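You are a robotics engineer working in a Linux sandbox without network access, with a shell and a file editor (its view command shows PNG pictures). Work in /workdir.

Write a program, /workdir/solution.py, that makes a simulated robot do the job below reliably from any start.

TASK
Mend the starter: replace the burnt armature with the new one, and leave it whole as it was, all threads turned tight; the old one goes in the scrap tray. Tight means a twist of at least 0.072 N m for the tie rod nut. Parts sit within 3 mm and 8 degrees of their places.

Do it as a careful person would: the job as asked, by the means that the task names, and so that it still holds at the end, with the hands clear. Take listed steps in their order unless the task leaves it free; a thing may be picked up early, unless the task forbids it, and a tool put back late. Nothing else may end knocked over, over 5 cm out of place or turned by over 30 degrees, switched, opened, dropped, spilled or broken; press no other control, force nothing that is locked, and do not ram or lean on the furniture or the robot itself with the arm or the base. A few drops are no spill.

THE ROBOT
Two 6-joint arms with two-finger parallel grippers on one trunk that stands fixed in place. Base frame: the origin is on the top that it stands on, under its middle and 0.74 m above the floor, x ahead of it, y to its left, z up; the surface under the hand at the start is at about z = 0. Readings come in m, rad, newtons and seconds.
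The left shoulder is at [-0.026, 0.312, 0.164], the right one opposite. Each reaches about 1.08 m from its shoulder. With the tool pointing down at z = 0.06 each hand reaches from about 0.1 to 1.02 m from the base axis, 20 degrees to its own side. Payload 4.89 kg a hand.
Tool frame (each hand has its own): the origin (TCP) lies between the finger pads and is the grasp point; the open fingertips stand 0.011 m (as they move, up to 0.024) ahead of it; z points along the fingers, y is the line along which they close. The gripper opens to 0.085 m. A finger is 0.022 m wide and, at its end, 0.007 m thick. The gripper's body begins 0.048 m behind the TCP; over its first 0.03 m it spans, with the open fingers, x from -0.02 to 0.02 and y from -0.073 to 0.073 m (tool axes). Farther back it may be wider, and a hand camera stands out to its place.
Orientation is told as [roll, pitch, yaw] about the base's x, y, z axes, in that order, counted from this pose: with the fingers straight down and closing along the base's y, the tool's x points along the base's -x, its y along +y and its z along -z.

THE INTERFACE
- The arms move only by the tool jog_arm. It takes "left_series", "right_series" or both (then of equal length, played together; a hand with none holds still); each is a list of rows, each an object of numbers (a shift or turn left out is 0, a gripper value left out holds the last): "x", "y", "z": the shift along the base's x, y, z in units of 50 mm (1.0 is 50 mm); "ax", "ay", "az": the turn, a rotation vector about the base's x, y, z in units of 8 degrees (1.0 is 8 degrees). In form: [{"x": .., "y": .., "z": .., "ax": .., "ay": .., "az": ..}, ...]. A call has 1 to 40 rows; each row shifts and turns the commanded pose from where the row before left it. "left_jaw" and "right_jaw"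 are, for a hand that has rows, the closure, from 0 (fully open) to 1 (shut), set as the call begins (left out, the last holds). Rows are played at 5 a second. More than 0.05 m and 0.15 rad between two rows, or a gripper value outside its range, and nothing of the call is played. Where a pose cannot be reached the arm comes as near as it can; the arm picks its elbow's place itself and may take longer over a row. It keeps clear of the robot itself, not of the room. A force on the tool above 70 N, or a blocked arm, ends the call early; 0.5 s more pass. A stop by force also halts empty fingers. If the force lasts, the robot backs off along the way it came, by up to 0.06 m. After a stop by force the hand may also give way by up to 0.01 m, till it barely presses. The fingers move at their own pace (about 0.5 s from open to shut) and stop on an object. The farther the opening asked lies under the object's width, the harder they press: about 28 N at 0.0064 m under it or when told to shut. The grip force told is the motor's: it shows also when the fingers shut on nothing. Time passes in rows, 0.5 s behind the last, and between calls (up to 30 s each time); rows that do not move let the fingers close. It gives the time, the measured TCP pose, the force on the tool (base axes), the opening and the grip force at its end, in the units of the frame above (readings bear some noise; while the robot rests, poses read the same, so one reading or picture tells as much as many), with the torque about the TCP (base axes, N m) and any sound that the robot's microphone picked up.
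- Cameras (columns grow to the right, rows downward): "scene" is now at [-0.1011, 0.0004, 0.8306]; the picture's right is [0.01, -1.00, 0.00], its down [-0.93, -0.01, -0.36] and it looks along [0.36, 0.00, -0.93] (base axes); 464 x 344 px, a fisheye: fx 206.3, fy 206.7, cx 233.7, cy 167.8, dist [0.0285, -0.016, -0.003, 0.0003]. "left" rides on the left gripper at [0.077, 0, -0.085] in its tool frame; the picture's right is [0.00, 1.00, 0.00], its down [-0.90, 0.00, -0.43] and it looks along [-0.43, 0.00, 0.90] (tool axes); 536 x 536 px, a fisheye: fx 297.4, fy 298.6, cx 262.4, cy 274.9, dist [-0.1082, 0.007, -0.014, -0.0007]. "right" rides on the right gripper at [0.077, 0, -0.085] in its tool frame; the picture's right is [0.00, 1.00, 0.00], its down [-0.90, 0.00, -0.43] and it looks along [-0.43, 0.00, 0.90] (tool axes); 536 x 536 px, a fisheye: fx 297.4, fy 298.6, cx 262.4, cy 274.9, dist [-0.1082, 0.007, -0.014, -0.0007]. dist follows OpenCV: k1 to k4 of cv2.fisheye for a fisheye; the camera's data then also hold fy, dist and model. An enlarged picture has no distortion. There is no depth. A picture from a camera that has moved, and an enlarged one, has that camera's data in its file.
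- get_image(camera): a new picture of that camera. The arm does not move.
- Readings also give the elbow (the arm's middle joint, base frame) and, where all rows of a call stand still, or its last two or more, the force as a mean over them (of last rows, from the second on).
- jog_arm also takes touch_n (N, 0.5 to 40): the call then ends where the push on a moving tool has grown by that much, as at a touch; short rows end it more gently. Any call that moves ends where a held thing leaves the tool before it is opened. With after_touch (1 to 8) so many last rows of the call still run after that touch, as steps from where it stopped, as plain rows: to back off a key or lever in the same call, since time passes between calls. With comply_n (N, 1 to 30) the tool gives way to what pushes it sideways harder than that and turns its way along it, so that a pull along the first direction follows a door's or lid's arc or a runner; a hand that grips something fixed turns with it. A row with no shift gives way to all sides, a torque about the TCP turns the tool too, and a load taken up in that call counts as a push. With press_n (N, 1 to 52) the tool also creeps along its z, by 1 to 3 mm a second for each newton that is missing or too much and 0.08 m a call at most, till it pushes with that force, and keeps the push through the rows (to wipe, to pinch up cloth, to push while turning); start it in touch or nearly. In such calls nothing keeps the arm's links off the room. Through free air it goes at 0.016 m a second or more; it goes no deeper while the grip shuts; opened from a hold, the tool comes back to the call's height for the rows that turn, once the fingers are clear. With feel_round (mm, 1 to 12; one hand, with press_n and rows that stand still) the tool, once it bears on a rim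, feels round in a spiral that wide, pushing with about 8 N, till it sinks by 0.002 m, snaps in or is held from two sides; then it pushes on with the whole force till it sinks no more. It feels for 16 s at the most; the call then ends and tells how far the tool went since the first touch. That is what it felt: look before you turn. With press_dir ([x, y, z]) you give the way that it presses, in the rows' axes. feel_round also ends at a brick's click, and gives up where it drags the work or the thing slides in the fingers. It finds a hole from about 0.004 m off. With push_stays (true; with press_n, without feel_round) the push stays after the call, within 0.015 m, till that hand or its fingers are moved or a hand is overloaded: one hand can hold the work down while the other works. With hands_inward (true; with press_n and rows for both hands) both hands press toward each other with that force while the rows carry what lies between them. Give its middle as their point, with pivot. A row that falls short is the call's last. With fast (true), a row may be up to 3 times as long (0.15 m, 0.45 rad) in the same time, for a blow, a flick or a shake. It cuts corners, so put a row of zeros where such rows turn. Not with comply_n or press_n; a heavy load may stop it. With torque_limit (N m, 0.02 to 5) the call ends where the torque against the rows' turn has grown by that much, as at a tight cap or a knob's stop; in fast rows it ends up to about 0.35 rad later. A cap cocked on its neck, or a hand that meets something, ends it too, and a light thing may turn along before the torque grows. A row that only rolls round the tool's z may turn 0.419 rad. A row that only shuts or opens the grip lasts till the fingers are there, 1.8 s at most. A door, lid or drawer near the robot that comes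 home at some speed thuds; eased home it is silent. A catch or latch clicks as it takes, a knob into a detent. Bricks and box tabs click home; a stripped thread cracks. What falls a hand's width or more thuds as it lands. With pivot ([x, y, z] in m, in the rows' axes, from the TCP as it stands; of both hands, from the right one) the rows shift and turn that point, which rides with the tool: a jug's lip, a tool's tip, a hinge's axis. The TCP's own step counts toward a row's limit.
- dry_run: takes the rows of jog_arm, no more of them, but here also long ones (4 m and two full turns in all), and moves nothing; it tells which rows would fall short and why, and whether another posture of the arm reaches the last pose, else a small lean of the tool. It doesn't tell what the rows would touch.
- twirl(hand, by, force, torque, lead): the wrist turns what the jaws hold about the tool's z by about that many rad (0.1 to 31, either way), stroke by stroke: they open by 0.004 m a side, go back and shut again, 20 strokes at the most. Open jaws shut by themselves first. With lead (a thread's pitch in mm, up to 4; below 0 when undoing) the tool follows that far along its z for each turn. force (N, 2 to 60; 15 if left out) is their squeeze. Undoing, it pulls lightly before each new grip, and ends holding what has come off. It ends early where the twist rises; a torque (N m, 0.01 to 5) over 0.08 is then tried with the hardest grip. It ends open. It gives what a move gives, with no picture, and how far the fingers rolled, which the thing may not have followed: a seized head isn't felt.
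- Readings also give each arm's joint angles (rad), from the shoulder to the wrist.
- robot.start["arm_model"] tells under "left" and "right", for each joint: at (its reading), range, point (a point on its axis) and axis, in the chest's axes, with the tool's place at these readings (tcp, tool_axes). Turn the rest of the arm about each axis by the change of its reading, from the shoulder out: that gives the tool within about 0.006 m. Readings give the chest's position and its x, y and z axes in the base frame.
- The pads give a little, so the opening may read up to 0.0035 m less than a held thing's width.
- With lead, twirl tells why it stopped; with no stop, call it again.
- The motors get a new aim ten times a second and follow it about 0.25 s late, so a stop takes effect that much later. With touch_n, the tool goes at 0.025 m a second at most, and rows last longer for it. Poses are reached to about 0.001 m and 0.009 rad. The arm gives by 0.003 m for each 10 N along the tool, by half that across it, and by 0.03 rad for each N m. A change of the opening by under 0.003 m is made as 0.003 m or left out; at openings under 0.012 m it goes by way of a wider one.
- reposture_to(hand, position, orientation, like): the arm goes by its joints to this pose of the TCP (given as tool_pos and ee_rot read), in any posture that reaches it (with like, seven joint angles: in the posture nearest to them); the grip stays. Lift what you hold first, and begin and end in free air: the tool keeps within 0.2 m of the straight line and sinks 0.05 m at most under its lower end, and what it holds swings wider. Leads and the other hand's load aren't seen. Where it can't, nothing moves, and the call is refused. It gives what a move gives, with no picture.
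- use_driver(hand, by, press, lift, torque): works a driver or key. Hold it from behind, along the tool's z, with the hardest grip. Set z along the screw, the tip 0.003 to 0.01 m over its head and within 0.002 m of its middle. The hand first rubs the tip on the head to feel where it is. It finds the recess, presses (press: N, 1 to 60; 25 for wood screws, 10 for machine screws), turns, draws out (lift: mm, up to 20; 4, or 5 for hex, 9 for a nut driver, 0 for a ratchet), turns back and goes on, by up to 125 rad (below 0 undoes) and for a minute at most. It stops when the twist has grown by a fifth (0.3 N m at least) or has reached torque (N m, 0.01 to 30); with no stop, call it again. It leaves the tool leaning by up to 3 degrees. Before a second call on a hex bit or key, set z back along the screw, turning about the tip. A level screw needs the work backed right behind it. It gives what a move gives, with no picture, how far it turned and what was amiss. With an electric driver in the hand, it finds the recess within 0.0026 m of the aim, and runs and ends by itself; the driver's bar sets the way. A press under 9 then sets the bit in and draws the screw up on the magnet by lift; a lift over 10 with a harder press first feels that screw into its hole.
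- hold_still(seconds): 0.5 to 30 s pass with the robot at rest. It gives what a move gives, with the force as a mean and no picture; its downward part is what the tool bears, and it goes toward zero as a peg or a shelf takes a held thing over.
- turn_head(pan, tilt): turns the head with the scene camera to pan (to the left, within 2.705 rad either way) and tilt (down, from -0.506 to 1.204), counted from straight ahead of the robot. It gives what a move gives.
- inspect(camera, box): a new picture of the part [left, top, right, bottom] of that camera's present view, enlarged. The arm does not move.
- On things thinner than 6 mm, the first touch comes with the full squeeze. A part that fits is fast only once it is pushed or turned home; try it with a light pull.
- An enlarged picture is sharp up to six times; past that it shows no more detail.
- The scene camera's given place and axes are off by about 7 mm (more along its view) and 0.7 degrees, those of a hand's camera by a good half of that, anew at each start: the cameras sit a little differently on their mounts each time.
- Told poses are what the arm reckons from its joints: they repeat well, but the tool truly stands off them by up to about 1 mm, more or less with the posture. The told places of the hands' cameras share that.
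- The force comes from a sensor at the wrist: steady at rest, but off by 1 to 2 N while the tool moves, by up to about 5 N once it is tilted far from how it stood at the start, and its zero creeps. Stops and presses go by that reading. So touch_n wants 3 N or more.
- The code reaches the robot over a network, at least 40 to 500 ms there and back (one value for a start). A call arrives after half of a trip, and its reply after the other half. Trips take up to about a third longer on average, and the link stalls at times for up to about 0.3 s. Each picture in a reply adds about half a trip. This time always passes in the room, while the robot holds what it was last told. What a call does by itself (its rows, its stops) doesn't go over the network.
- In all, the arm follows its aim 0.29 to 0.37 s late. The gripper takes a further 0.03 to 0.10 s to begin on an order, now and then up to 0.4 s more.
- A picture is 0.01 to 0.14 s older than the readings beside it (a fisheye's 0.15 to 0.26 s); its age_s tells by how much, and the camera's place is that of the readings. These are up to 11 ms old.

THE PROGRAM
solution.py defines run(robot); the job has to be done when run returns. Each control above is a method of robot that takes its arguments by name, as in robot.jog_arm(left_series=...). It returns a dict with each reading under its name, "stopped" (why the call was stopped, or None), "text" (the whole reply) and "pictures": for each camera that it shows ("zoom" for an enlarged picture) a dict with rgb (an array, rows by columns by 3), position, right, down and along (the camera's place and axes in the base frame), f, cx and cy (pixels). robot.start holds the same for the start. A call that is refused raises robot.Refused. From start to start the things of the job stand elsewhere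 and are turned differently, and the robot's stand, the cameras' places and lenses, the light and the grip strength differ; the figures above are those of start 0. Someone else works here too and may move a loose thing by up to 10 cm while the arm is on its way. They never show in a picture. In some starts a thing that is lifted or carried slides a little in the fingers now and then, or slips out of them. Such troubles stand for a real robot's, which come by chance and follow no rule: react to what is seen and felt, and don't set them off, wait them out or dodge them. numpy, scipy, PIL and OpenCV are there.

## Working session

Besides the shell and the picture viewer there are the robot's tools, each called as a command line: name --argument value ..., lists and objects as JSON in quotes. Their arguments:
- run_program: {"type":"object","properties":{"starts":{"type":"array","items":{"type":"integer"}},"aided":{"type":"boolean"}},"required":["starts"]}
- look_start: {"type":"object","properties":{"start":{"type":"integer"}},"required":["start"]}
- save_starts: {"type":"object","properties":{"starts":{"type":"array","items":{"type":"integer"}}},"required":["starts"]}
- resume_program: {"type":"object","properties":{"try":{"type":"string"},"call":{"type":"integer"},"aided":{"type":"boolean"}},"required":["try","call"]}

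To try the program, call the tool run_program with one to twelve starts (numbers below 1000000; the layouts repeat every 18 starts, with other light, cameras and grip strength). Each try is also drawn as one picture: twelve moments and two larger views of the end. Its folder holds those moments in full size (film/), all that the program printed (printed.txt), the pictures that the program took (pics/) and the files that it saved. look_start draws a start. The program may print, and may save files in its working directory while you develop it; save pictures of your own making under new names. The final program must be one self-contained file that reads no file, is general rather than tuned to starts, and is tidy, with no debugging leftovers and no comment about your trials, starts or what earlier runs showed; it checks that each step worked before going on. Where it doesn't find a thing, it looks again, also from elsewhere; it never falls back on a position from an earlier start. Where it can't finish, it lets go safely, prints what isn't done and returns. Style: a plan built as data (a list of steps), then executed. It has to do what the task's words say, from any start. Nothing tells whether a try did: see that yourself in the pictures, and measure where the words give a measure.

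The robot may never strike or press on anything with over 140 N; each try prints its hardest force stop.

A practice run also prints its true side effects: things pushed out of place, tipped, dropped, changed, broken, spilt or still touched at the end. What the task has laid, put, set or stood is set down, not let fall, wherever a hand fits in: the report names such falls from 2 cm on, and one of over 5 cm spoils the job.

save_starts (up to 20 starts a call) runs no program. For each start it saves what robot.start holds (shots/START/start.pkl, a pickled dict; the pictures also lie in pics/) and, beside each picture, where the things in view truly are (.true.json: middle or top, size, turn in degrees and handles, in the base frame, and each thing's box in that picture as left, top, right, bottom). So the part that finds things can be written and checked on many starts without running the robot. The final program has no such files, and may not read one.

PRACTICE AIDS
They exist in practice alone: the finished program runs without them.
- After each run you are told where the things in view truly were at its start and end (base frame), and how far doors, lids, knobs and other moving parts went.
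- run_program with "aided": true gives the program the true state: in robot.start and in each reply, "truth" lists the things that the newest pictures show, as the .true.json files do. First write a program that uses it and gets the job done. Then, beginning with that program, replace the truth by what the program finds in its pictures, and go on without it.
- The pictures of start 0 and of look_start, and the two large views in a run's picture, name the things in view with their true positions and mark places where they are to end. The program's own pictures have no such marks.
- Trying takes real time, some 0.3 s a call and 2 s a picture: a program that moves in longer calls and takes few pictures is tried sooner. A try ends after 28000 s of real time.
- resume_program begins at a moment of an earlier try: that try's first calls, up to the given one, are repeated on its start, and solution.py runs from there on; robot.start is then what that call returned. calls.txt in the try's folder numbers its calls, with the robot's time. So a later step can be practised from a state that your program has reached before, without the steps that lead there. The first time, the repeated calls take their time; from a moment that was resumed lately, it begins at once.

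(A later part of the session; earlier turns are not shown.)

```bash
cd /workdir; cat src/d_arm.py
```

```text
# ---------------------------------------------------------------- the arms

PAD = 0.0185        # from the TCP down to where the pads take things
TIPS = 0.024        # from the TCP down to the fingertips
STRETCH = 0.811     # the farthest that the wrist is taken from the shoulder
# Balls (x, y, z, radius) round the fingers, the gripper's body and the camera, in the hand's frame.
HAND_BALLS = np.array([(0, y * side, z, radius) for side in (1, -1)
                       for y, z, radius in ((0.03, -0.005, 0.015), (0.052, 0.03, 0.021), (0.052, 0.065, 0.021))]
                      + [(0, 0, 0.11, 0.042), (0, 0, 0.17, 0.042), (-0.075, 0, 0.1, 0.028)])


class Arm:
    """One arm with its gripper and its camera."""

    def __init__(self, robot, side, way_to_rest):
        self.robot, self.side, self.way_to_rest = robot, side, way_to_rest
        self.sign = 1 if side == 'right' else -1
        self.shoulder = np.array([0.06, -0.42 * self.sign, 0.164])
        self.reading = robot.start
        self.whole_view = View(robot.start['pictures'][side])
        self.lens = inv(self.pose) @ self.whole_view.told
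        self.mount = None
        self.pedestal = np.array([(*self.shoulder[:2], z, radius) for z, radius in ((0.04, 0.085), (0.11, 0.07))])
        self.resting_links = np.vstack([*self.links(way_to_rest[-1])[:, ::2], self.pedestal])

    def do(self, control, **arguments):
        """Call a control of the robot; why it stopped early, if it did."""
        self.reading = getattr(self.robot, control)(**arguments)
        return self.reading['stopped']

    def read(self, name):
        return self.reading[f'{self.side}_{name}']

    @property
    def pose(self):
        return frame(self.read('tool_pos'), *self.read('ee_rot')[::-1])

    def swing(self, pose):
        """The angle of the arm's plane with the hand at that pose."""
        x, y, _ = apply(pose, 0.242 * UP) - self.shoulder
        return np.arctan2(y, x) - self.sign * np.arcsin(min(1.0, 0.134 / np.hypot(x, y)))

    def wrist_turn(self, pose):
        """How far the wrist's last joint is from the middle of its range, anticlockwise from above."""
        return wrap(yaw_of(pose) - self.swing(pose))

    def links(self, pose):
        """Balls round the arm's links with the hand at that pose, or None if that is out of reach."""
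        wrist, swing = apply(pose, 0.242 * UP), self.swing(pose)
        out = np.array([np.cos(swing), np.sin(swing), 0])
        across = np.cross(UP, out)
        bend = np.cross(across, pose[:3, 2])
        knuckle = wrist - 0.1 * bend / norm(bend)
        ahead, up = (knuckle - self.shoulder) @ out, knuckle[2] - self.shoulder[2]
        span = np.hypot(ahead, up)
        if not 0.15 < span < STRETCH or norm((wrist - self.shoulder)[:2]) < 0.16:
            return None
        slope = np.arctan2(up, ahead) + np.arccos((0.425 ** 2 + span ** 2 - 0.392 ** 2) / (0.85 * span))
        elbow = self.shoulder + 0.425 * (np.cos(slope) * out + np.sin(slope) * UP)
        inward = self.sign * across
        limbs = [(self.shoulder, self.shoulder + 0.158 * inward, 0.06),
                 (self.shoulder + 0.138 * inward, elbow + 0.138 * inward, 0.05),
                 (elbow, elbow + 0.147 * inward, 0.06), (elbow, knuckle - 0.127 * inward, 0.04),
                 (knuckle - 0.147 * inward, knuckle, 0.042), (knuckle, wrist, 0.045)]
        return np.array([np.c_[np.linspace(a, b, 8), np.full(8, radius)] for a, b, radius in limbs])

    def within_reach(self, pose):
        """That pose, drawn toward the shoulder as far as it takes to reach it."""
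        toward = (self.shoulder - pose[:3, 3]) * (1, 1, 0)
        for distance in np.arange(0, 0.15, 0.005):
            nearer = shift(*toward * distance / norm(toward)) @ pose
            if self.links(nearer) is not None:
                return nearer
        return pose

    def coordinates(self, pose):
        """Place, yaw, pitch and roll, with the yaw unwound as the wrist has to turn."""
        roll, pitch, yaw = Rotation.from_matrix(pose[:3, :3]).as_euler('xyz')
        return np.r_[pose[:3, 3], self.swing(pose) + wrap(yaw - self.swing(pose)), pitch, roll]

    def line(self, start, end, stride, turn=0.13):
        """The poses along the straight way from start to end, without the start."""
        start, end = self.coordinates(start), self.coordinates(end)
        count = int(max(norm(end[:3] - start[:3]) / stride, norm(end[3:] - start[3:]) / turn)) + 1
        return [self.within_reach(frame(values[:3], *values[3:])) for values in np.linspace(start, end, count + 1)[1:]]

    def rows(self, goals, *steps):
        """The rows that lead straight through the goals."""
        poses = [self.pose]
        for goal in goals:
            poses += self.line(poses[-1], goal, *steps)
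        rows = []
        for before, after in zip(poses, poses[1:]):
            turn = Rotation.from_matrix(after[:3, :3] @ before[:3, :3].T).as_rotvec()
            row = np.r_[(after - before)[:3, 3] / 0.05, turn / np.radians(8)]
            rows.append(dict(zip(('x', 'y', 'z', 'ax', 'ay', 'az'), row.tolist())))
        return rows

    def can_go(self, *goals):
        """Whether the robot finds the way through the goals in reach and clear of itself."""
        return 'short' not in self.robot.dry_run(**{f'{self.side}_series': self.rows(goals, 0.1, 0.6)})['text']

    def move(self, *goals, stride=0.04, opening=None, **options):
        """Go straight through the goals; whether a touch or anything else stopped the arm."""
        rows = self.rows(goals, stride)
        if opening is not None:
            options[f'{self.side}_jaw'] = 1 - opening / 0.085
        return any(self.do('jog_arm', **{f'{self.side}_series': rows[first:first + 40]}, **options)
                   for first in range(0, len(rows), 40))

    def go(self, goal, **options):
        """A move that has to arrive."""
        if self.move(goal, **options) or norm((self.pose - goal)[:3, 3]) > 0.006:
            raise Trouble(f'the {self.side} arm did not get through: {self.reading["stopped"] or "out of reach"}')

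    def at_height(self, z):
        """The hand's pose, straight above or below where it is."""
        return shift(z=z - self.pose[2, 3]) @ self.pose

    def line_up(self, goal, point):
        """Go to the goal, and correct until that point of the hand's frame is right at its place."""
        if not np.allclose(self.pose[:3, :3], goal[:3, :3], atol=0.008) or apart(self.pose, goal) > 0.002:
            self.go(goal)
        for slack in np.linspace(0.0004, 0.0008, 5):
            missing = apply(goal, point) - apply(self.pose, point)
            if norm(missing * (1, 1, 0.7)) < slack:
                return
            self.go(shift(*missing - missing.clip(-0.001, 0.001) / 3) @ self.pose)

    def jaws(self, opening):
        self.do('jog_arm', **{f'{self.side}_series': [{}] * 3, f'{self.side}_jaw': 1 - opening / 0.085})

    def twist(self):
        """The mean torque on the wrist about the vertical."""
        readings = []
        for _ in range(4):
            self.do('hold_still', seconds=0.5)
            readings.append(self.read('moment')[2])
        return np.mean(readings)

    def picture(self, points, margin=0.012):
        """An enlarged picture of the points, with a level margin round them."""
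        self.do('hold_still', seconds=0.5)
        self.whole_view.told = self.pose @ self.lens
        mount = self.whole_view.mount = np.zeros(6) if self.mount is None else self.mount
        cloud = np.vstack([np.add(points, (*margin * way, 0)) for way in around(12)])
        reply = self.robot.inspect(camera=self.side, box=self.whole_view.frame_round(cloud))
        return View(reply['pictures']['zoom'], mount)
```

```bash
cd /workdir; cat src/e_job.py
```

```text
# ---------------------------------------------------------------- the work place

CRUISE = ROD_TOP + 0.016    # nothing that the hand carries goes across lower than this
CLUTTER = 0.03              # the height of the small things that lie about
ROOM = 0.02                 # a gap that counts as ample
SELF_GAP = 0.018            # what the robot keeps between its own parts
SURE = 0.3                  # the score from which an outline counts as seen
LEANS = np.radians([0, 10, -10, 20, -20, 30, -30])
YAWS = np.arange(8) * FULL / 8


class Bench:
    """The robot at its bench: what it knows of the things there, and how it gets about and looks."""

    def __init__(self, robot):
        self.robot = robot
        self.arms = [Arm(robot, 'left', [shift(0.35, 0.15, 0.4)]),
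                     Arm(robot, 'right', [shift(0.33, -0.33, 0.65), frame((0.13, -0.12, 0.69), 0.9)])]
        self.arm = self.worker = None               # the arm that is out, and the one that suits the starter
        self.held = self.hold = None                # the part in the jaws, and its pose in the hand's frame
        self.awry = False                           # whether it sits too badly there to be worked with
        self.wood = self.wall = self.leaflets = None
        self.pans = cycle((-0.6, -0.9, -0.3))
        parts = [nut('first nut', ROD), nut('second nut', -ROD), end_cover(), brush_plate(),
                 armature('burnt armature'), armature('new armature', colour='copper', place='bench')]
        self.parts = {part.name: part for part in parts}
        self.starter = Thing('starter', self.starter_outline(), 0.06, ROD_TOP, HALF, 'blue')
        self.tray = scrap_tray()

    def other(self, arm):
        return self.arms[arm is self.arms[0]]

    def starter_outline(self):
        """The starter as it looks from above with the parts that are on it now."""
        on = {name: part for name, part in self.parts.items() if part.place == 'starter'}
        top = on.get('end cover') or on.get('brush plate')
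        return np.vstack([BASE_PLATE, moved(top.outline, top.seat) if top else CASE_RIM,
                          *(moved(ROD_END, shift(x)) for x in (ROD, -ROD))])

    @property
    def loose(self):
        return [part for part in self.parts.values() if part.place == 'bench']

    @property
    def hang(self):
        """How far the fingers, or what they hold, reach under the TCP."""
        return self.held.grip + PAD if self.held else TIPS

    # -- keeping clear

    def posts(self):
        """Upright cylinders (x, y, radius, height) round what stands on the bench."""
        posts = [(*self.starter.pose[:2, 3], 0.03, 0.132)]
        posts += [(*apply(self.starter.pose, (x, 0, 0))[:2], 0.01, ROD_TOP) for x in (ROD, -ROD)]
        posts += [(*part.middle[:2], part.height / 2, 2 * part.radius) if part.lying else
                  (*part.middle[:2], part.radius + 0.1 * part.height, part.height) for part in self.loose]
        return np.array(posts)

    def to_leaflets(self, points):
        """How far each point is from the leaflets, which lean back from their front edges."""
        x, y, z = points.T[..., None]
        before = 0.9 * (self.leaflets[:, 0] + 0.5 * z - x)
        return np.hypot(before.clip(0), y - self.leaflets[:, 1]).min(1, initial=1.0)

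    def gap(self, arm, pose, at=None):
        """The least gap round the arm, up to ROOM; the hand may come close to what stands `at` a point."""
        links = arm.links(pose)
        if links is None or abs(arm.wrist_turn(pose)) > 2.85:
            return -1.0
        hand = np.c_[apply(pose, HAND_BALLS[:, :3]), HAND_BALLS[:, 3]]
        posts = self.posts()
        others = posts if at is None else posts[norm(posts[:, :2] - at[:2], axis=1) > 0.045]
        gaps = [ROOM]
        for balls, things in ((links.reshape(-1, 4), posts), (hand, others)):
            x, y, z, radius = balls.T[..., None]
            beside = np.hypot(x - things[:, 0], y - things[:, 1]) - things[:, 2]
            gaps += [np.min(np.hypot(beside.clip(0), (z - things[:, 3]).clip(0)) - radius, initial=ROOM),
                     np.min(y - radius - self.wall), np.min(self.to_leaflets(balls[:, :3]) - balls[:, 3])]
        other = self.other(arm).resting_links
        gaps += [between(hand, np.vstack([*links[:2], arm.pedestal, other])) - SELF_GAP,
                 between(np.vstack(links[3:]), other) - SELF_GAP, np.min(hand[-3:, 2] - hand[-3:, 3]) - CLUTTER]
        return min(gaps)

    def above(self, pose, hang=0.0):
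        """The pose raised until what hangs from the hand is at cruising height."""
        return self.arm.within_reach(shift(z=max(0.0, CRUISE + max(hang, self.hang) - pose[2, 3])) @ pose)

    def rate(self, way, at=None, hang=0.0, lean=0.0):
        """How good some poses in a row are for the hand: room comes first, then that lean and little turning."""
        arm, top = self.arm, self.above(way[0], hang)
        room = min(self.gap(arm, pose, at) for pose in (*way, top, *arm.line(top, way[0], 0.06)))
        if room > -ROOM:
            across = arm.line(self.above(arm.pose), top, 0.1, 1.0)
            room = min(room, *(self.gap(arm, pose, at) + ROOM / 2 for pose in across))
        turning = abs(arm.wrist_turn(way[0]) - arm.wrist_turn(arm.pose))
        return room - 0.012 * np.mean([abs(lean_of(pose) - lean) for pose in way]) - 0.0004 * turning

    def passable(self, way, hang=0.0):
        """Whether the robot itself agrees to some poses in a row, and to the way there."""
        stops = way[::-1][::1 + len(way) // 6][::-1]
        return self.arm.can_go(self.above(self.arm.pose), self.above(way[0], hang), way[0], *stops)

    def best(self, ways, what, at=None, hang=0.0, lean=0.0, enough=np.inf):
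        """The first of the passable ways that rates well enough, or else the best one."""
        rates = np.full(len(ways), -1.0)
        for index, way in enumerate(ways):
            rate = self.rate(way, at, hang, lean)
            if rate <= enough:
                rates[index] = rate
            elif self.passable(way, hang):
                return way
        for index in np.argsort(-rates)[:20]:
            if rates[index] > -0.008 and self.passable(ways[index], hang):
                return ways[index]
        raise Cramped(f'the {self.arm.side} arm has no room to {what}')

    def travel(self, goal, opening=None):
        """Up, across at cruising height and down to the goal."""
        for stop, jaws in (self.above(self.arm.pose), None), (self.above(goal), opening), (goal, None):
            if jaws or not np.allclose(stop[:3, 3], self.arm.pose[:3, 3], atol=0.002) \
                    or not np.allclose(stop, self.arm.pose, atol=0.02):
                self.arm.go(stop, opening=jaws, stride=0.03 if self.held else 0.04)

    def use(self, arm):
        """Send the arm that is out to rest and bring out this one, or none."""
        if self.arm not in (arm, None):
            for stop in self.above(self.arm.pose, 0.12), *self.arm.way_to_rest:
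                self.arm.go(stop)
        if arm not in (self.arm, None):
            for stop in arm.way_to_rest[-2::-1]:
                arm.go(stop)
        self.arm = arm
        if arm and arm.mount is None:
            self.calibrate()

    # -- looking

    def overview(self):
        """The bench from the head camera, with both arms out of the way."""
        arm = self.arm
        self.use(None)
        self.robot.turn_head(pan=next(self.pans), tilt=1.1)
        whole = View(self.robot.get_image(camera='scene')['pictures']['scene'])
        area = np.array(list(product((0.05, 0.6), (-0.72, 0.1), [0])))
        view = View(self.robot.inspect(camera='scene', box=whole.frame_round(area))['pictures']['zoom'])
        self.use(arm)
        return view

    def look(self, points, margin=0.012, level=0.0, yaws=YAWS):
        """A picture of the points, with the camera as straight over them as the arm allows."""
        level, middle = max(level, CRUISE + self.hang + 0.005), (np.min(points, 0) + np.max(points, 0)) / 2
        ways = [[frame(middle[:2], yaw, lean) @ shift(0.08, 0, level / np.cos(lean) + 0.08 * np.tan(lean))]
                for yaw, lean in product(yaws, LEANS)]
        self.travel(self.best(ways, 'look there')[0])
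        return self.arm.picture(points, margin)

    def stances(self, thing, centre, step):
        """All the ways in which the thing may stand at that place."""
        if thing.period:
            turns = np.linspace(-0.5, 0.5, 2 + int(thing.period * thing.radius / step / 1.5)) * thing.period
            return [frame(centre[:2], yaw_of(thing.pose) + turn) for turn in turns]
        lying = [frame((*centre[:2], thing.radius), yaw, QUARTER) @ shift(z=-thing.height / 2)
                 for yaw in np.arange(0, FULL, step / 0.03)]
        return [frame((*centre[:2], z), yaw_of(self.arm.pose)) for z in (0, 0.006)] + lying

    def match(self, view, thing, pose, radius=0.004, lifts=(0.0,), turn=0.06):
        """The pose near the given one at which the thing's outline fits the picture, and its score."""
        if not thing.period and lean_of(pose) < 1:
            turns = [yaw_of(self.arm.pose) - yaw_of(pose)]
        else:
            turns = spread(turn, 0.001 / thing.radius if thing.period else 0.02)
        middle = shift(*apply(pose, UP * thing.height / 2))
        poses = [middle @ frame(UP * lift, yaw) @ inv(middle) @ pose for yaw, lift in product(turns, lifts)]
        return search(view, thing.outline, poses, radius, 0.0007)

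    def spot(self, view, thing):
        """Place a thing roughly by its colour; whether it shows."""
        middle = view.patch(thing.colour, {'blue': 0.01, 'red': 0.025, 'copper': 0.055}[thing.colour])
        if middle is not None:
            thing.pose = frame(middle, QUARTER if thing.pose is None else yaw_of(thing.pose))
        return middle is not None

    def vacant(self, places, thing):
        """Which of the places are not known to be taken by something else."""
        others = [other for other in (self.starter, *self.loose) if other is not thing]
        return np.all([self.to_leaflets(np.c_[places, np.zeros(len(places))]) > 0.01,
                       *(norm(places - other.middle[:2], axis=1) > other.radius + 0.004 for other in others)], 0)

    def hunt(self, thing, attempt):
        """A wide look for a thing; later attempts look from elsewhere. Whether it shows."""
        if thing.colour and attempt == 2 and not self.held:
            self.spot(self.overview(), thing)
        centre = thing.middle * (1, 1, 0)
        if attempt > 2:
            centre[:2] += 0.14 * around(4)[attempt % 4]
        try:
            view = self.look([centre], 0.19, level=0.27)
        except Cramped:
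            if attempt <= 2:
                raise
            return False
        radius, step = 0.16, np.clip(thing.radius / 12, 0.001, 0.003)
        if thing.colour:
            if not self.spot(view, thing):
                return False
            centre, radius = thing.middle, 0.05
        pose, score = search(view, thing.outline, self.stances(thing, centre, step), radius, step,
                             lambda places: self.vacant(places, thing))
        if score > SURE:
            thing.pose = pose
        return score > SURE

    def find(self, thing, yaws=None):
        """See from above exactly where a thing stands on the bench; the picture."""
        self.starter.outline = self.starter_outline()
        if yaws is None:
            yaws = yaw_of(thing.pose) + (np.array([0, HALF]) if thing is self.starter else YAWS)
        for attempt in range(1 if thing.colour and thing is not self.starter else 0, 7):
            if attempt and not self.hunt(thing, attempt):
                continue
            view = self.look(thing.points, 0.016, yaws=yaws)
            pose, score = self.match(view, thing, thing.pose, 0.008, turn=min(0.05 + 0.004 / thing.radius, 0.55))
            if score > SURE:
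                level = (0, 0.002, 0.002, 0.05, 0, 0) if lean_of(pose) > 1 else (0.002, 0.002, 0, 0, 0, 0.05)
                thing.pose = refine([view], thing.outline, pose, level)
                return view
        raise Trouble(f'the {thing.name} is not to be seen')

    def calibrate(self):
        """Learn how the working hand's camera sits, by looking at the starter from all round."""
        arm, starter = self.arm, self.starter
        starter.outline = self.starter_outline()
        view = self.look(starter.points, 0.06, level=0.27)
        stances = [shift(z=z) @ pose for pose in self.stances(starter, starter.middle, 0.003) for z in spread(0.01, 0.01)]
        rough, score = search(view, starter.outline, stances, 0.04, 0.003)
        if score < SURE:
            raise Trouble('the starter is not to be seen')
        starter.pose = frame(rough[:2, 3], yaw_of(rough))
        stands = []
        for turn, offsets in zip((0, 0, 1, 2, 2, 3), ([0.08], [0], [0.08, 0.04, 0], [0], [0.08, 0.04], [0.08, 0.04, 0])):
            poses = [starter.pose @ frame(yaw=turn * QUARTER) @ shift(x, 0, 0.19) for x in offsets]
            stands += [pose for pose in poses if self.gap(arm, pose) > 0.005 and self.passable([pose])][:1]
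        views, rows, tops = [], [], []
        for stand in sorted(stands, key=arm.wrist_turn):
            self.travel(stand, opening=0.085)
            view = arm.picture(starter.points, 0.025)
            pose, _ = search(view, starter.outline, [shift(z=z) @ starter.pose for z in spread(0.02, 0.004)], 0.024, 0.002)
            pose, score = self.match(view, starter, pose, 0.003, spread(0.004, 0.001))
            if score > SURE:
                pose = refine([view], starter.outline, pose, (0.002,) * 3 + (0.01, 0.01, 0.03))
                views.append(view)
                rows.append(np.c_[np.eye(3)[:, :2], -view.told[:3, :3]])
                tops.append(apply(pose, 0.13 * UP) - 0.13 * UP)
        if len(views) < 3:
            raise Trouble('the starter does not show clearly enough to set up the camera')
        solution = np.linalg.lstsq(np.vstack(rows), np.concatenate(tops), rcond=None)[0]
        views[0].mount = np.r_[solution[2:], 0, 0, 0]
        pose = refine(views, starter.outline, frame(solution[:2], yaw_of(starter.pose)),
                      (0.005, 0.005, 0, 0.001, 0.001, 0.05), (0.004,) * 3 + (0.01,) * 3, (8, 6, 4, 3, 2, 1.5, 1.5))
        arm.mount, starter.pose = views[0].mount, frame(pose[:2, 3], yaw_of(pose))
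```

```bash
cd /workdir; cat src/f_steps.py
```

```text
# ---------------------------------------------------------------- handling the parts

HOVER = 0.035       # how far over a grip the hand stops for a last look
TIGHT = 0.12        # N m; well over the 0.072 asked for, and less than the jaws can hold
TRAY_FLOOR = 0.004


class Hands(Bench):
    """Taking, carrying and putting down."""

    def gripping(self, part):
        return abs(self.arm.read('grip_width') - part.width) < 0.0025 and self.arm.read('gripper_force') > 5

    def grip_on(self, part):
        """The best pose of the hand for taking the part; at a nut on its rod, with room to turn.

        Over a lying armature the hand leans far back, so that it can stand it up afterwards.
        """
        seated = part.place == 'starter'
        turns, pitches, sweep = (0, HALF), [0], [0]
        if part.threaded:
            turns, sweep = np.arange(6) * part.period, (0, 0.5, -0.5, 1, -1) if seated else [0]
        elif part.lying:
            pitches = np.outer((-1, 1), np.radians([40, 50, 60, 75, 90])).ravel()
        elif not part.period and not seated:
            turns, pitches = YAWS, LEANS[:5]
        grips = [shift(z=-0.002 * part.lying) @ part.pose @ frame(UP * part.grip, turn, pitch) @ shift(z=PAD)
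                 for pitch, turn in product(pitches, turns)]
        ways = [[grip @ frame(yaw=turn) for turn in sweep] for grip in grips if lean_of(grip) < 1]
        return self.best(ways, f'take the {part.name}', part.middle, part.grip + PAD, lean=0.9 * part.lying)[0]

    def sight(self, part):
        """Bring the open jaws over a part and see exactly how it sits."""
        seated = part.place == 'starter'
        views = [self.find(self.starter if seated else part)]
        if seated:
            part.pose = self.starter.pose @ part.seat
        self.travel(shift(z=HOVER) @ self.grip_on(part), part.opening)
        if seated and not part.threaded:
            return
        views.append(self.arm.picture(part.points, 0.016))
        if seated:
            pose, score = self.match(views[1], part, part.pose, 0.0, np.arange(-0.001, 0.015, 0.0007), part.period / 2)
        else:
            pose, score = self.match(views[1], part, part.pose, 0.002, np.arange(-0.002, 0.015, 0.001))
        if score < SURE:
            part.place = 'bench'
            raise Trouble(f'the {part.name} is no longer there')
        if seated:
            part.pose = refine(views[1:], part.outline, pose, (0, 0, 0.001, 0, 0, 0.1))
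            return
        turns = (0.05, 0, 0) if part.lying else (0, 0, 0.05 * bool(part.period))
        part.pose = refine(views, part.outline, pose, (0.002,) * 3 + turns)
        lift = part.pose[2, 3] - part.radius * part.lying
        if lift < 0.004:
            part.pose = shift(z=-lift) @ part.pose

    def straddle(self, part):
        """Lower the open jaws round the part that was just sighted."""
        arm, grip = self.arm, self.grip_on(part)
        arm.line_up(shift(z=HOVER) @ grip, -PAD * UP)
        if arm.move(arm.at_height(grip[2, 3]), stride=0.003, touch_n=5):
            if arm.pose[2, 3] > grip[2, 3] + 0.002:
                raise Trouble(f'the fingers met something on their way to the {part.name}')
            grip[2, 3] = arm.pose[2, 3] + 0.0015
        arm.line_up(grip, -PAD * UP)

    def unscrew(self, nut):
        """Turn a nut until it comes off its rod and stays in the jaws."""
        for _ in range(6):
            self.sight(nut)
            self.straddle(nut)
            self.arm.do('twirl', hand=self.arm.side, by=-31, force=20, torque=1.0, lead=-1.0)
            if self.gripping(nut):
                nut.pose[2, 3] = self.arm.pose[2, 3] - PAD - nut.grip
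                return
        raise Trouble(f'the {nut.name} does not come off')

    def take(self, part):
        """Get the part into the jaws and lift it clear."""
        if part is self.held:
            return
        arm, place = self.arm, part.place
        if part.threaded and place == 'starter':
            self.unscrew(part)
        else:
            self.sight(part)
            self.straddle(part)
        arm.jaws(0)
        if not self.gripping(part):
            part.place = 'bench'
            raise Trouble(f'the jaws missed the {part.name}')
        start = arm.pose
        hold = inv(start) @ part.pose
        yaw = yaw_of(hold) if part.period >= QUARTER else 0
        self.hold = frame(hold[:3, 3] * (1, 0, 1), pitch=np.arctan2(hold[0, 2], hold[2, 2])) @ frame(yaw=yaw)
        self.held, self.awry, part.place = part, part.lying, 'hand'
        if arm.move(self.above(start), stride=0.004, touch_n=5 + part.weight) and self.gripping(part):
            arm.move(start, stride=0.002, touch_n=5 + part.weight)
            self.release(place)
            raise Trouble(f'the {part.name} sticks')
        self.check_hold()

    def take_well(self, part):
        """Take a part; if it sits badly in the jaws, stand it on the bench and take it anew."""
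        self.take(part)
        if self.awry:
            self.set_aside()
            self.take(part)

    def check_hold(self):
        """See whether the held part has slid down in the jaws or, if it hangs aslant, swung in them."""
        arm, part = self.arm, self.held
        pose, pads = arm.pose @ self.hold, arm.pose @ shift(z=-PAD)
        aslant = lean_of(self.hold) > 0.1 or (self.awry and not part.period)
        sag = np.arctan2(pose[2, 0], pose[2, 2])
        swings = np.arange(min(0, sag) - 0.3, max(0, sag) + 0.3, 0.03) if aslant else [0]
        swung = [pads @ frame(pitch=swing) @ inv(pads) @ pose for swing in swings]
        view = arm.picture(np.vstack([apply(each, part.outline[::9, :3]) for each in swung]))
        if not self.gripping(part):
            raise Trouble(f'the {part.name} has left the jaws')
        poses = [shift(z=-slide) @ each for each, slide in product(swung, np.arange(0, 0.011, 0.0015))]
        found, score = search(view, part.outline, poses, 0.007 if aslant else 0.001, 0.001)
        if score > max(SURE, 1.15 * search(view, part.outline, [pose], 0.001, 0.001)[1]):
            if aslant:
                found = refine([view], part.outline, found, (0.002, 0.001, 0.002, 0, 0.03, 0))
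            else:
                found = refine([view], part.outline, shift(z=(found - pose)[2, 3]) @ pose, (0, 0, 0.002, 0, 0, 0))
            self.hold = inv(arm.pose) @ found
            self.awry |= aslant or -self.hold[2, 3] > PAD + part.grip + 0.003

    def lower(self, goal, start):
        """Bring the held part straight down from `start` over the goal till it bears; how far over it that is."""
        arm = self.arm
        arm.line_up(shift(z=start) @ goal, self.hold[:3, 3])
        arm.move(arm.at_height(goal[2, 3] - 0.008), stride=0.001, touch_n=4 + self.held.weight)
        if not self.gripping(self.held):
            raise Trouble(f'the {self.held.name} has left the jaws')
        return (arm.pose - goal)[2, 3]

    def release(self, place):
        """Open the jaws where the part has come to rest, and rise."""
        arm, part = self.arm, self.held
        pose = arm.pose @ self.hold
        part.pose, part.place, self.held = frame(pose[:2, 3], yaw_of(pose)), place, None
        arm.jaws(part.width + 0.01)
        arm.go(self.above(arm.pose), stride=0.01)

    def bare_spot(self):
        """Where the held part can stand: on bare bench between the arms, leaving the wide places free."""
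        part, yaw = self.held, yaw_of(self.arm.pose @ self.hold)
        need, middle = max(part.radius, part.opening / 2) + 0.015, self.starter.pose[:2, 3] * (0.9, 0.6)
        turns, lean = (0, QUARTER, -QUARTER, HALF), lean_of(self.hold)
        for _ in range(6):
            room = distance_transform_edt(self.wood) * CELL
            for other in self.starter, *self.loose:
                room = np.minimum(room, norm(GROUND - other.middle[:2], axis=-1) - max(other.radius, other.height / 2))
            spots, room = (table[::3, ::3][room[::3, ::3] > need] for table in (GROUND, room))
            crowding = sum((0.14 - norm(spots - other.middle[:2], axis=1)).clip(0) for other in self.loose if other.colour)
            order = np.argsort(norm(spots - middle, axis=1) + 3 * room + 3 * crowding)[:200]
            ways = [[frame(spot, yaw + turn) @ inv(self.hold)] for spot in spots[order] for turn in turns]
            way = self.best(ways, f'put the {part.name} down', lean=lean, enough=0.7 * ROOM)
            spot = way[0] @ self.hold
            view = self.look([spot[:3, 3]], 0.13, yaws=yaw_of(way[0]) + YAWS)
            for other in self.loose:
                if other.colour:
                    self.spot(view, other)
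            distance = norm(GROUND - spot[:2, 3], axis=-1)
            if view.ground('wood')[distance < need - 0.008].mean() > 0.96 and self.rate(way, lean=lean) > -0.008:
                return spot
            self.wood &= distance > 0.01
        raise Trouble(f'there is no bare spot for the {part.name}')

    def carry_over(self, place):
        """Carry the held part over that place; the hand's pose that will put it there."""
        self.travel(self.above(place @ inv(self.hold)))
        self.check_hold()
        goal = place @ inv(self.hold)
        self.arm.line_up(self.above(goal), self.hold[:3, 3])
        return goal

    def set_aside(self):
        """Stand the held part on the bench."""
        spot = self.bare_spot()
        goal = self.carry_over(spot)
        if self.awry:
            goal = self.carry_over(spot)
        self.arm.go(shift(z=0.025) @ goal, stride=0.02)
        if self.lower(goal, 0.025) > 0.012:
            raise Trouble(f'something is under the {self.held.name}')
        self.release('bench')

    def insert(self):
        """Put the held part on its seat, feeling round a little where it does not go in at once."""
        arm, part, starter = self.arm, self.held, self.starter
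        ways = [[starter.pose @ part.seat @ frame(yaw=turn) @ inv(self.hold)] for turn in (0, HALF)]
        goal = self.best(ways, f'put the {part.name} on', apply(starter.pose, part.seat[:3, 3]),
                         enough=ROOM / 2 if part.period >= QUARTER else np.inf)[0]
        seat = inv(starter.pose) @ goal @ self.hold
        self.find(starter, [yaw_of(goal)])
        goal, start = self.carry_over(starter.pose @ seat), part.entry - seat[2, 3]
        if self.awry:
            raise Trouble(f'the {part.name} has slid in the jaws')
        if arm.move(arm.at_height(goal[2, 3] + start), stride=0.004, touch_n=4 + part.weight):
            raise Trouble(f'the {part.name} met something over the starter')
        for offset in ((0, 0), *(0.0009 * around(6)), *(0.0018 * around(8))):
            if self.lower(shift(*offset) @ goal, start) < part.rise + 0.002:
                return self.release('starter')
            arm.go(arm.at_height(goal[2, 3] + start), stride=0.004)
        self.awry = True
        raise Trouble(f'the {part.name} does not go home')

    def lay_in_tray(self):
        """Set the held armature's foot in the tray aslant, and lower it on to its side about that foot."""
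        arm, part = self.arm, self.held
        self.find(self.tray)
        slant = np.radians(np.linspace(14, 87, 24))
        heights = np.maximum(part.grip * np.cos(slant) + 0.004 * np.sin(slant),
                             (part.grip - 0.0325) * np.cos(slant) + part.radius * np.sin(slant)) + TRAY_FLOOR + 0.0015
        runs = part.grip * (np.sin(slant.clip(0, np.radians(62))) - np.sin(slant[0])) - 0.012
        ways = [[self.tray.pose @ frame(yaw=heading) @ frame((run, 0, height), facing, lean * np.cos(facing)) @ shift(z=PAD)
                 for run, height, lean in zip(runs, heights, np.radians(np.linspace(*leans, len(slant))))]
                for heading in np.add.outer((0, HALF), spread(0.5, 0.25)).ravel()
                for facing, *leans in product((0, HALF), (30, 42), (0, 12, 24, 36))]
        way = self.best(ways, 'reach into the tray')
        self.travel(shift(z=0.06) @ way[0])
        arm.move(shift(z=0.012) @ way[0], stride=0.004, touch_n=5)
        if not arm.move(shift(z=-0.03) @ way[0], stride=0.001, touch_n=3) or not self.gripping(part):
            raise Trouble(f'the {part.name} did not meet the floor of the tray')
        pads = apply(arm.pose, -PAD * UP)[2]
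        way = [shift(z=min(0.0, pads - height)) @ pose for pose, height in zip(way, heights)]
        if arm.move(*way, stride=0.003, touch_n=15) and arm.pose[2, 3] > way[-1][2, 3] + 0.008:
            raise Trouble(f'the {part.name} does not lie down')
        self.release('tray')
```

```bash
cd /workdir; cat src/g_plan.py; cat src/z_debug.py
```

```text
# ---------------------------------------------------------------- the job

class Job(Hands):
    """The steps. Each starts from whatever state things are in, so it can be tried again."""

    def survey(self):
        """Find the things and the bounds of the bench, and bring out the arm that suits the starter's place."""
        self.use(None)
        for arm in self.arms:
            for stop in arm.way_to_rest:
                arm.go(stop)
        view = self.overview()
        if not self.spot(view, self.starter):
            raise Trouble('the starter is not to be seen')
        hidden = [thing for thing in (self.tray, *self.loose) if not self.spot(view, thing)]
        for thing in hidden:
            thing.pose = self.starter.pose
        self.wood = largest(view.ground('wood'))
        self.wall = GROUND[self.wood][:, 1].min()
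        pale = view.ground('pale') & np.all(GROUND > (self.starter.pose[0, 3], self.wall + 0.04), -1)
        patches, _ = label(pale)
        pale &= np.bincount(patches.ravel())[patches] > 300
        self.leaflets = np.array([GROUND[column.argmax(), k] for k, column in enumerate(pale.T)
                                  if column.any() and k % 3 == 0]).reshape(-1, 2)
        work = [self.starter.pose @ shift(x, 0, z) for x, z in ((ROD, 0.15), (-ROD, 0.15), (ROD, 0.19), (-ROD, 0.19),
                                                                (0, 0.118), (0, 0.27))]
        self.worker = max(self.arms, key=lambda arm: min(0.015, *(
            max(self.gap(arm, pose @ frame(yaw=turn), pose[:3, 3]) for turn in (0, HALF)) for pose in work)))
        self.use(self.worker)
        for thing in hidden:
            self.find(thing)

    def remove(self, part):
        """Take a part off the starter and stand it on the bench."""
        if part.place != 'bench':
            self.take(part)
            self.set_aside()
        self.find(part)

    def scrap(self, part):
        """Lay a part in the scrap tray, and see that it is there."""
        if part.place != 'tray':
            self.take_well(part)
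            self.lay_in_tray()
        view = self.find(self.tray)
        inside = np.all(abs((GROUND - self.tray.pose[:2, 3]) @ self.tray.pose[:2, :2]) < (0.064, 0.049), -1)
        if np.sum(inside & ~view.ground('red', TRAY_FLOOR + part.radius)) * CELL ** 2 < 2 * part.radius ** 2:
            part.place = 'bench'
            raise Trouble(f'the {part.name} is not in the tray')

    def fit(self, part):
        """Put a part on its seat in the starter."""
        if part.place != 'starter':
            self.take_well(part)
            self.insert()

    def run_down(self, nut):
        """Screw a nut down its rod until it bears on the cover."""
        self.fit(nut)
        stopped = None
        for _ in range(7):
            self.sight(nut)
            if stopped and nut.pose[2, 3] < nut.seat[2, 3] + 0.002:
                return
            self.straddle(nut)
            stopped = self.arm.do('twirl', hand=self.arm.side, by=31, force=15, torque=0.1, lead=1.0)
        self.take(nut)
        raise Trouble(f'the {nut.name} does not go down its thread')

    def tighten(self, nut):
        """Turn a nut on with the hardest grip until the wrist feels that it is tight."""
        arm = self.arm
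        for _ in range(4):
            self.sight(nut)
            self.straddle(nut)
            slack, twist = arm.twist(), 0.0
            arm.jaws(0)
            start = arm.pose
            for turn in np.arange(0.1, 1.05, 0.1):
                if twist >= TIGHT or not self.gripping(nut):
                    break
                arm.go(start @ frame(yaw=-turn))
                twist = arm.twist() - slack
            arm.jaws(nut.opening)
            if twist >= TIGHT:
                return
        raise Trouble(f'the {nut.name} does not get tight')

    def withdraw(self):
        """Take the hand clear."""
        self.use(None)

    def recover(self):
        """Get the hand up out of the work, and note a part that has left the jaws."""
        arm, part = self.arm, self.held
        arm.do('hold_still', seconds=1)
        if part and not self.gripping(part):
            pose = arm.pose @ self.hold
            part.pose, self.held = frame(pose[:2, 3], yaw_of(pose)), None
            part.place = 'starter' if apart(pose, self.starter.pose @ part.seat) < 0.005 else 'bench'
        if not self.held:
            arm.jaws(min(0.085, arm.read('grip_width') + 0.01))
        arm.go(self.above(arm.pose), stride=0.01)

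    def carry_out(self, step, parts):
        """Do one step, trying again after trouble; whether it is done."""
        trouble = None
        for attempt in range(6):
            try:
                if not trouble:
                    self.use(self.worker)
                elif self.arm:
                    self.recover()
                    cramped = isinstance(trouble, Cramped)
                    if self.held and (cramped or attempt % 2 == 0):
                        self.set_aside()
                    self.use(self.other(self.arm) if cramped else self.arm)
                getattr(self, step)(*parts)
                return True
            except (Trouble, self.robot.Refused) as error:
                trouble = error
                print(f'{step}: {error}')
        return False

    def let_go(self):
        """Give up: put down what is held and take the hand clear."""
        for action in self.recover, self.set_aside, self.withdraw:
            with suppress(Trouble, self.robot.Refused):
                if self.arm and (self.held or action != self.set_aside):
                    action()


PLAN = [
    ('survey',),
    ('remove', 'first nut'),
    ('remove', 'second nut'),
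    ('remove', 'end cover'),
    ('remove', 'brush plate'),
    ('scrap', 'burnt armature'),
    ('fit', 'new armature'),
    ('fit', 'brush plate'),
    ('fit', 'end cover'),
    ('run_down', 'first nut'),
    ('run_down', 'second nut'),
    ('tighten', 'first nut'),
    ('tighten', 'second nut'),
    ('withdraw',),
]


def run(robot):
    job = Job(robot)
    for number, (step, *names) in enumerate(PLAN):
        if not job.carry_out(step, [job.parts[name] for name in names]):
            job.let_go()
            print('Not done:', '; '.join(' '.join(rest) for rest in PLAN[number:]))
            return
    print('The starter is mended and the burnt armature is in the scrap tray.')


# ================================================================ DEV ONLY
import pickle as _pk, sys as _sys, time as _time, traceback as _tb
_LOG = open('log.txt', 'w'); _FITS = []; _J = []
def _log(*a): _LOG.write(' '.join(map(str, a)) + '\n'); _LOG.flush()
def _p(p): return '[%.1f %.1f %.1f y%.1f l%.1f]' % (*(1e3 * p[:3, 3]), np.degrees(yaw_of(p)), np.degrees(lean_of(p)))
def _name(o):
    j = _J[0]
    return next((t.name for t in (j.starter, j.tray, *j.parts.values()) if t.outline is o), '?')
_WATCH = ('starter case', 'scrap tray', 'tie rod nut', 'end cover', 'brush plate', 'new armature', 'burnt armature')
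class _Proxy:
    def __init__(s, r): s._r = r; s.start = r.start; s.Refused = r.Refused; s.n = 0; s.seen = {}
    def __getattr__(s, name):
        def call(**k):
            s.n += 1; o = getattr(s._r, name)(**k); fr = _sys._getframe(1); chain = []
            while fr and len(chain) < 4:
                if fr.f_code.co_name not in ('do', 'move', 'go', 'carry_out', 'run', '_run'): chain.append(fr.f_code.co_name)
                if fr.f_code.co_name == 'carry_out': break
                fr = fr.f_back
            sd = 'right' if 'right_series' in k or k.get('hand') == 'right' or k.get('camera') == 'right' else 'left'
            if name == 'dry_run':
                if 'short' in o['text']: _log('   DRY', chain[-1], o['text'][:130])
                return o
            if name == 'hold_still' and _J[0].arm: sd = _J[0].arm.side
            for p in o.get('pictures', {}).values(): p['n'] = s.n
            ks = {a: (len(b) if a.endswith('series') else round(b, 3) if isinstance(b, float) else b) for a, b in k.items()}
            line = '#%d t%.0f %s %s %s' % (s.n, o.get('time', 0), '<'.join(c for c in chain if c[0] != '<'), name, ','.join(f'{a[-6:]}={b}' for a, b in ks.items()))
            if sd + '_tool_pos' in o and name != 'inspect':
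                line += ' %s F%s Mz%s w%s g%s' % (_p(frame(o[sd + '_tool_pos'], *o[sd + '_ee_rot'][::-1])), o[sd + '_force'], o[sd + '_moment'][2], o[sd + '_grip_width'], o[sd + '_gripper_force'])
            if o.get('stopped'): line += ' STOP ' + str(o['stopped'])[:160]
            ex = [l for l in o['text'].split('\n') if not l.startswith(('time', 'left_', 'right_', 'chest', 'head pan', 'stopped')) and l.strip() and 'joints allow' not in l]
            if ex and name not in ('inspect', 'get_image'): line += ' TEXT ' + ' | '.join(ex)[:220]
            _log(line)
            tr = o.get('truth')
            if tr:
                tr = tr if isinstance(tr, list) else tr['things']
                new = []
                for t in tr:
                    if t['name'] in _WATCH:
                        txt = '%s %s y%s l%s z%s' % (t['name'], t['centre'][:2], t['yaw'], t['tilt'], t['foot_top_z'][0])
                        if txt not in s.seen: s.seen[txt] = 1; new.append(txt)
                if new: _log('   TRUE', '; '.join(new))
            return o
        return call
_search, _refine = search, refine
def search(view, outline, poses, radius, step, allowed=None):
    t = _time.process_time(); pose, score = _search(view, outline, poses, radius, step, allowed)
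    _log('   search', _name(outline), 'r%.0f' % (radius * 1e3), _p(pose), 'score %.2f' % score, 'cpu %.1f' % (_time.process_time() - t))
    _FITS.append(dict(kind='search', n=[view.picture.get('n')], name=_name(outline), outline=outline, pose=pose, mount=view.mount, score=score, by=_sys._getframe(1).f_code.co_name))
    return pose, score
def refine(views, outline, pose, *a, **k):
    new = _refine(views, outline, pose, *a, **k); by = _sys._getframe(1).f_code.co_name
    _log('   refine', _name(outline), _p(new), ('hold ' + _p(inv(_J[0].arm.pose) @ new)) if by == 'check_hold' else '', np.round(views[0].mount * 1e3, 1) if len(views) > 2 else '')
    _FITS.append(dict(kind='refine', n=[v.picture.get('n') for v in views], name=_name(outline), outline=outline, pose=new, mount=views[0].mount, by=by, hand=_J[0].arm.pose))
    return new
_carry, _init, _run, _print = Job.carry_out, Job.__init__, run, print
def _carry_out(self, step, parts):
    _log('=== STEP', step, [p.name for p in parts]); ok = _carry(self, step, parts)
    _pk.dump([{**f, 'outline': f['outline'].astype(np.float32) if f['kind'] == 'refine' or f['score'] < .35 else None} for f in _FITS], open('fits.pkl', 'wb'))
    return ok
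def _new_init(self, robot): _J[:] = [self]; _init(self, robot)
Job.carry_out, Job.__init__ = _carry_out, _new_init
def print(*a): _log('!!!', *a); _print(*a)
def run(robot):
    try: _run(_Proxy(robot))
    except Exception: _log(_tb.format_exc()); raise
```

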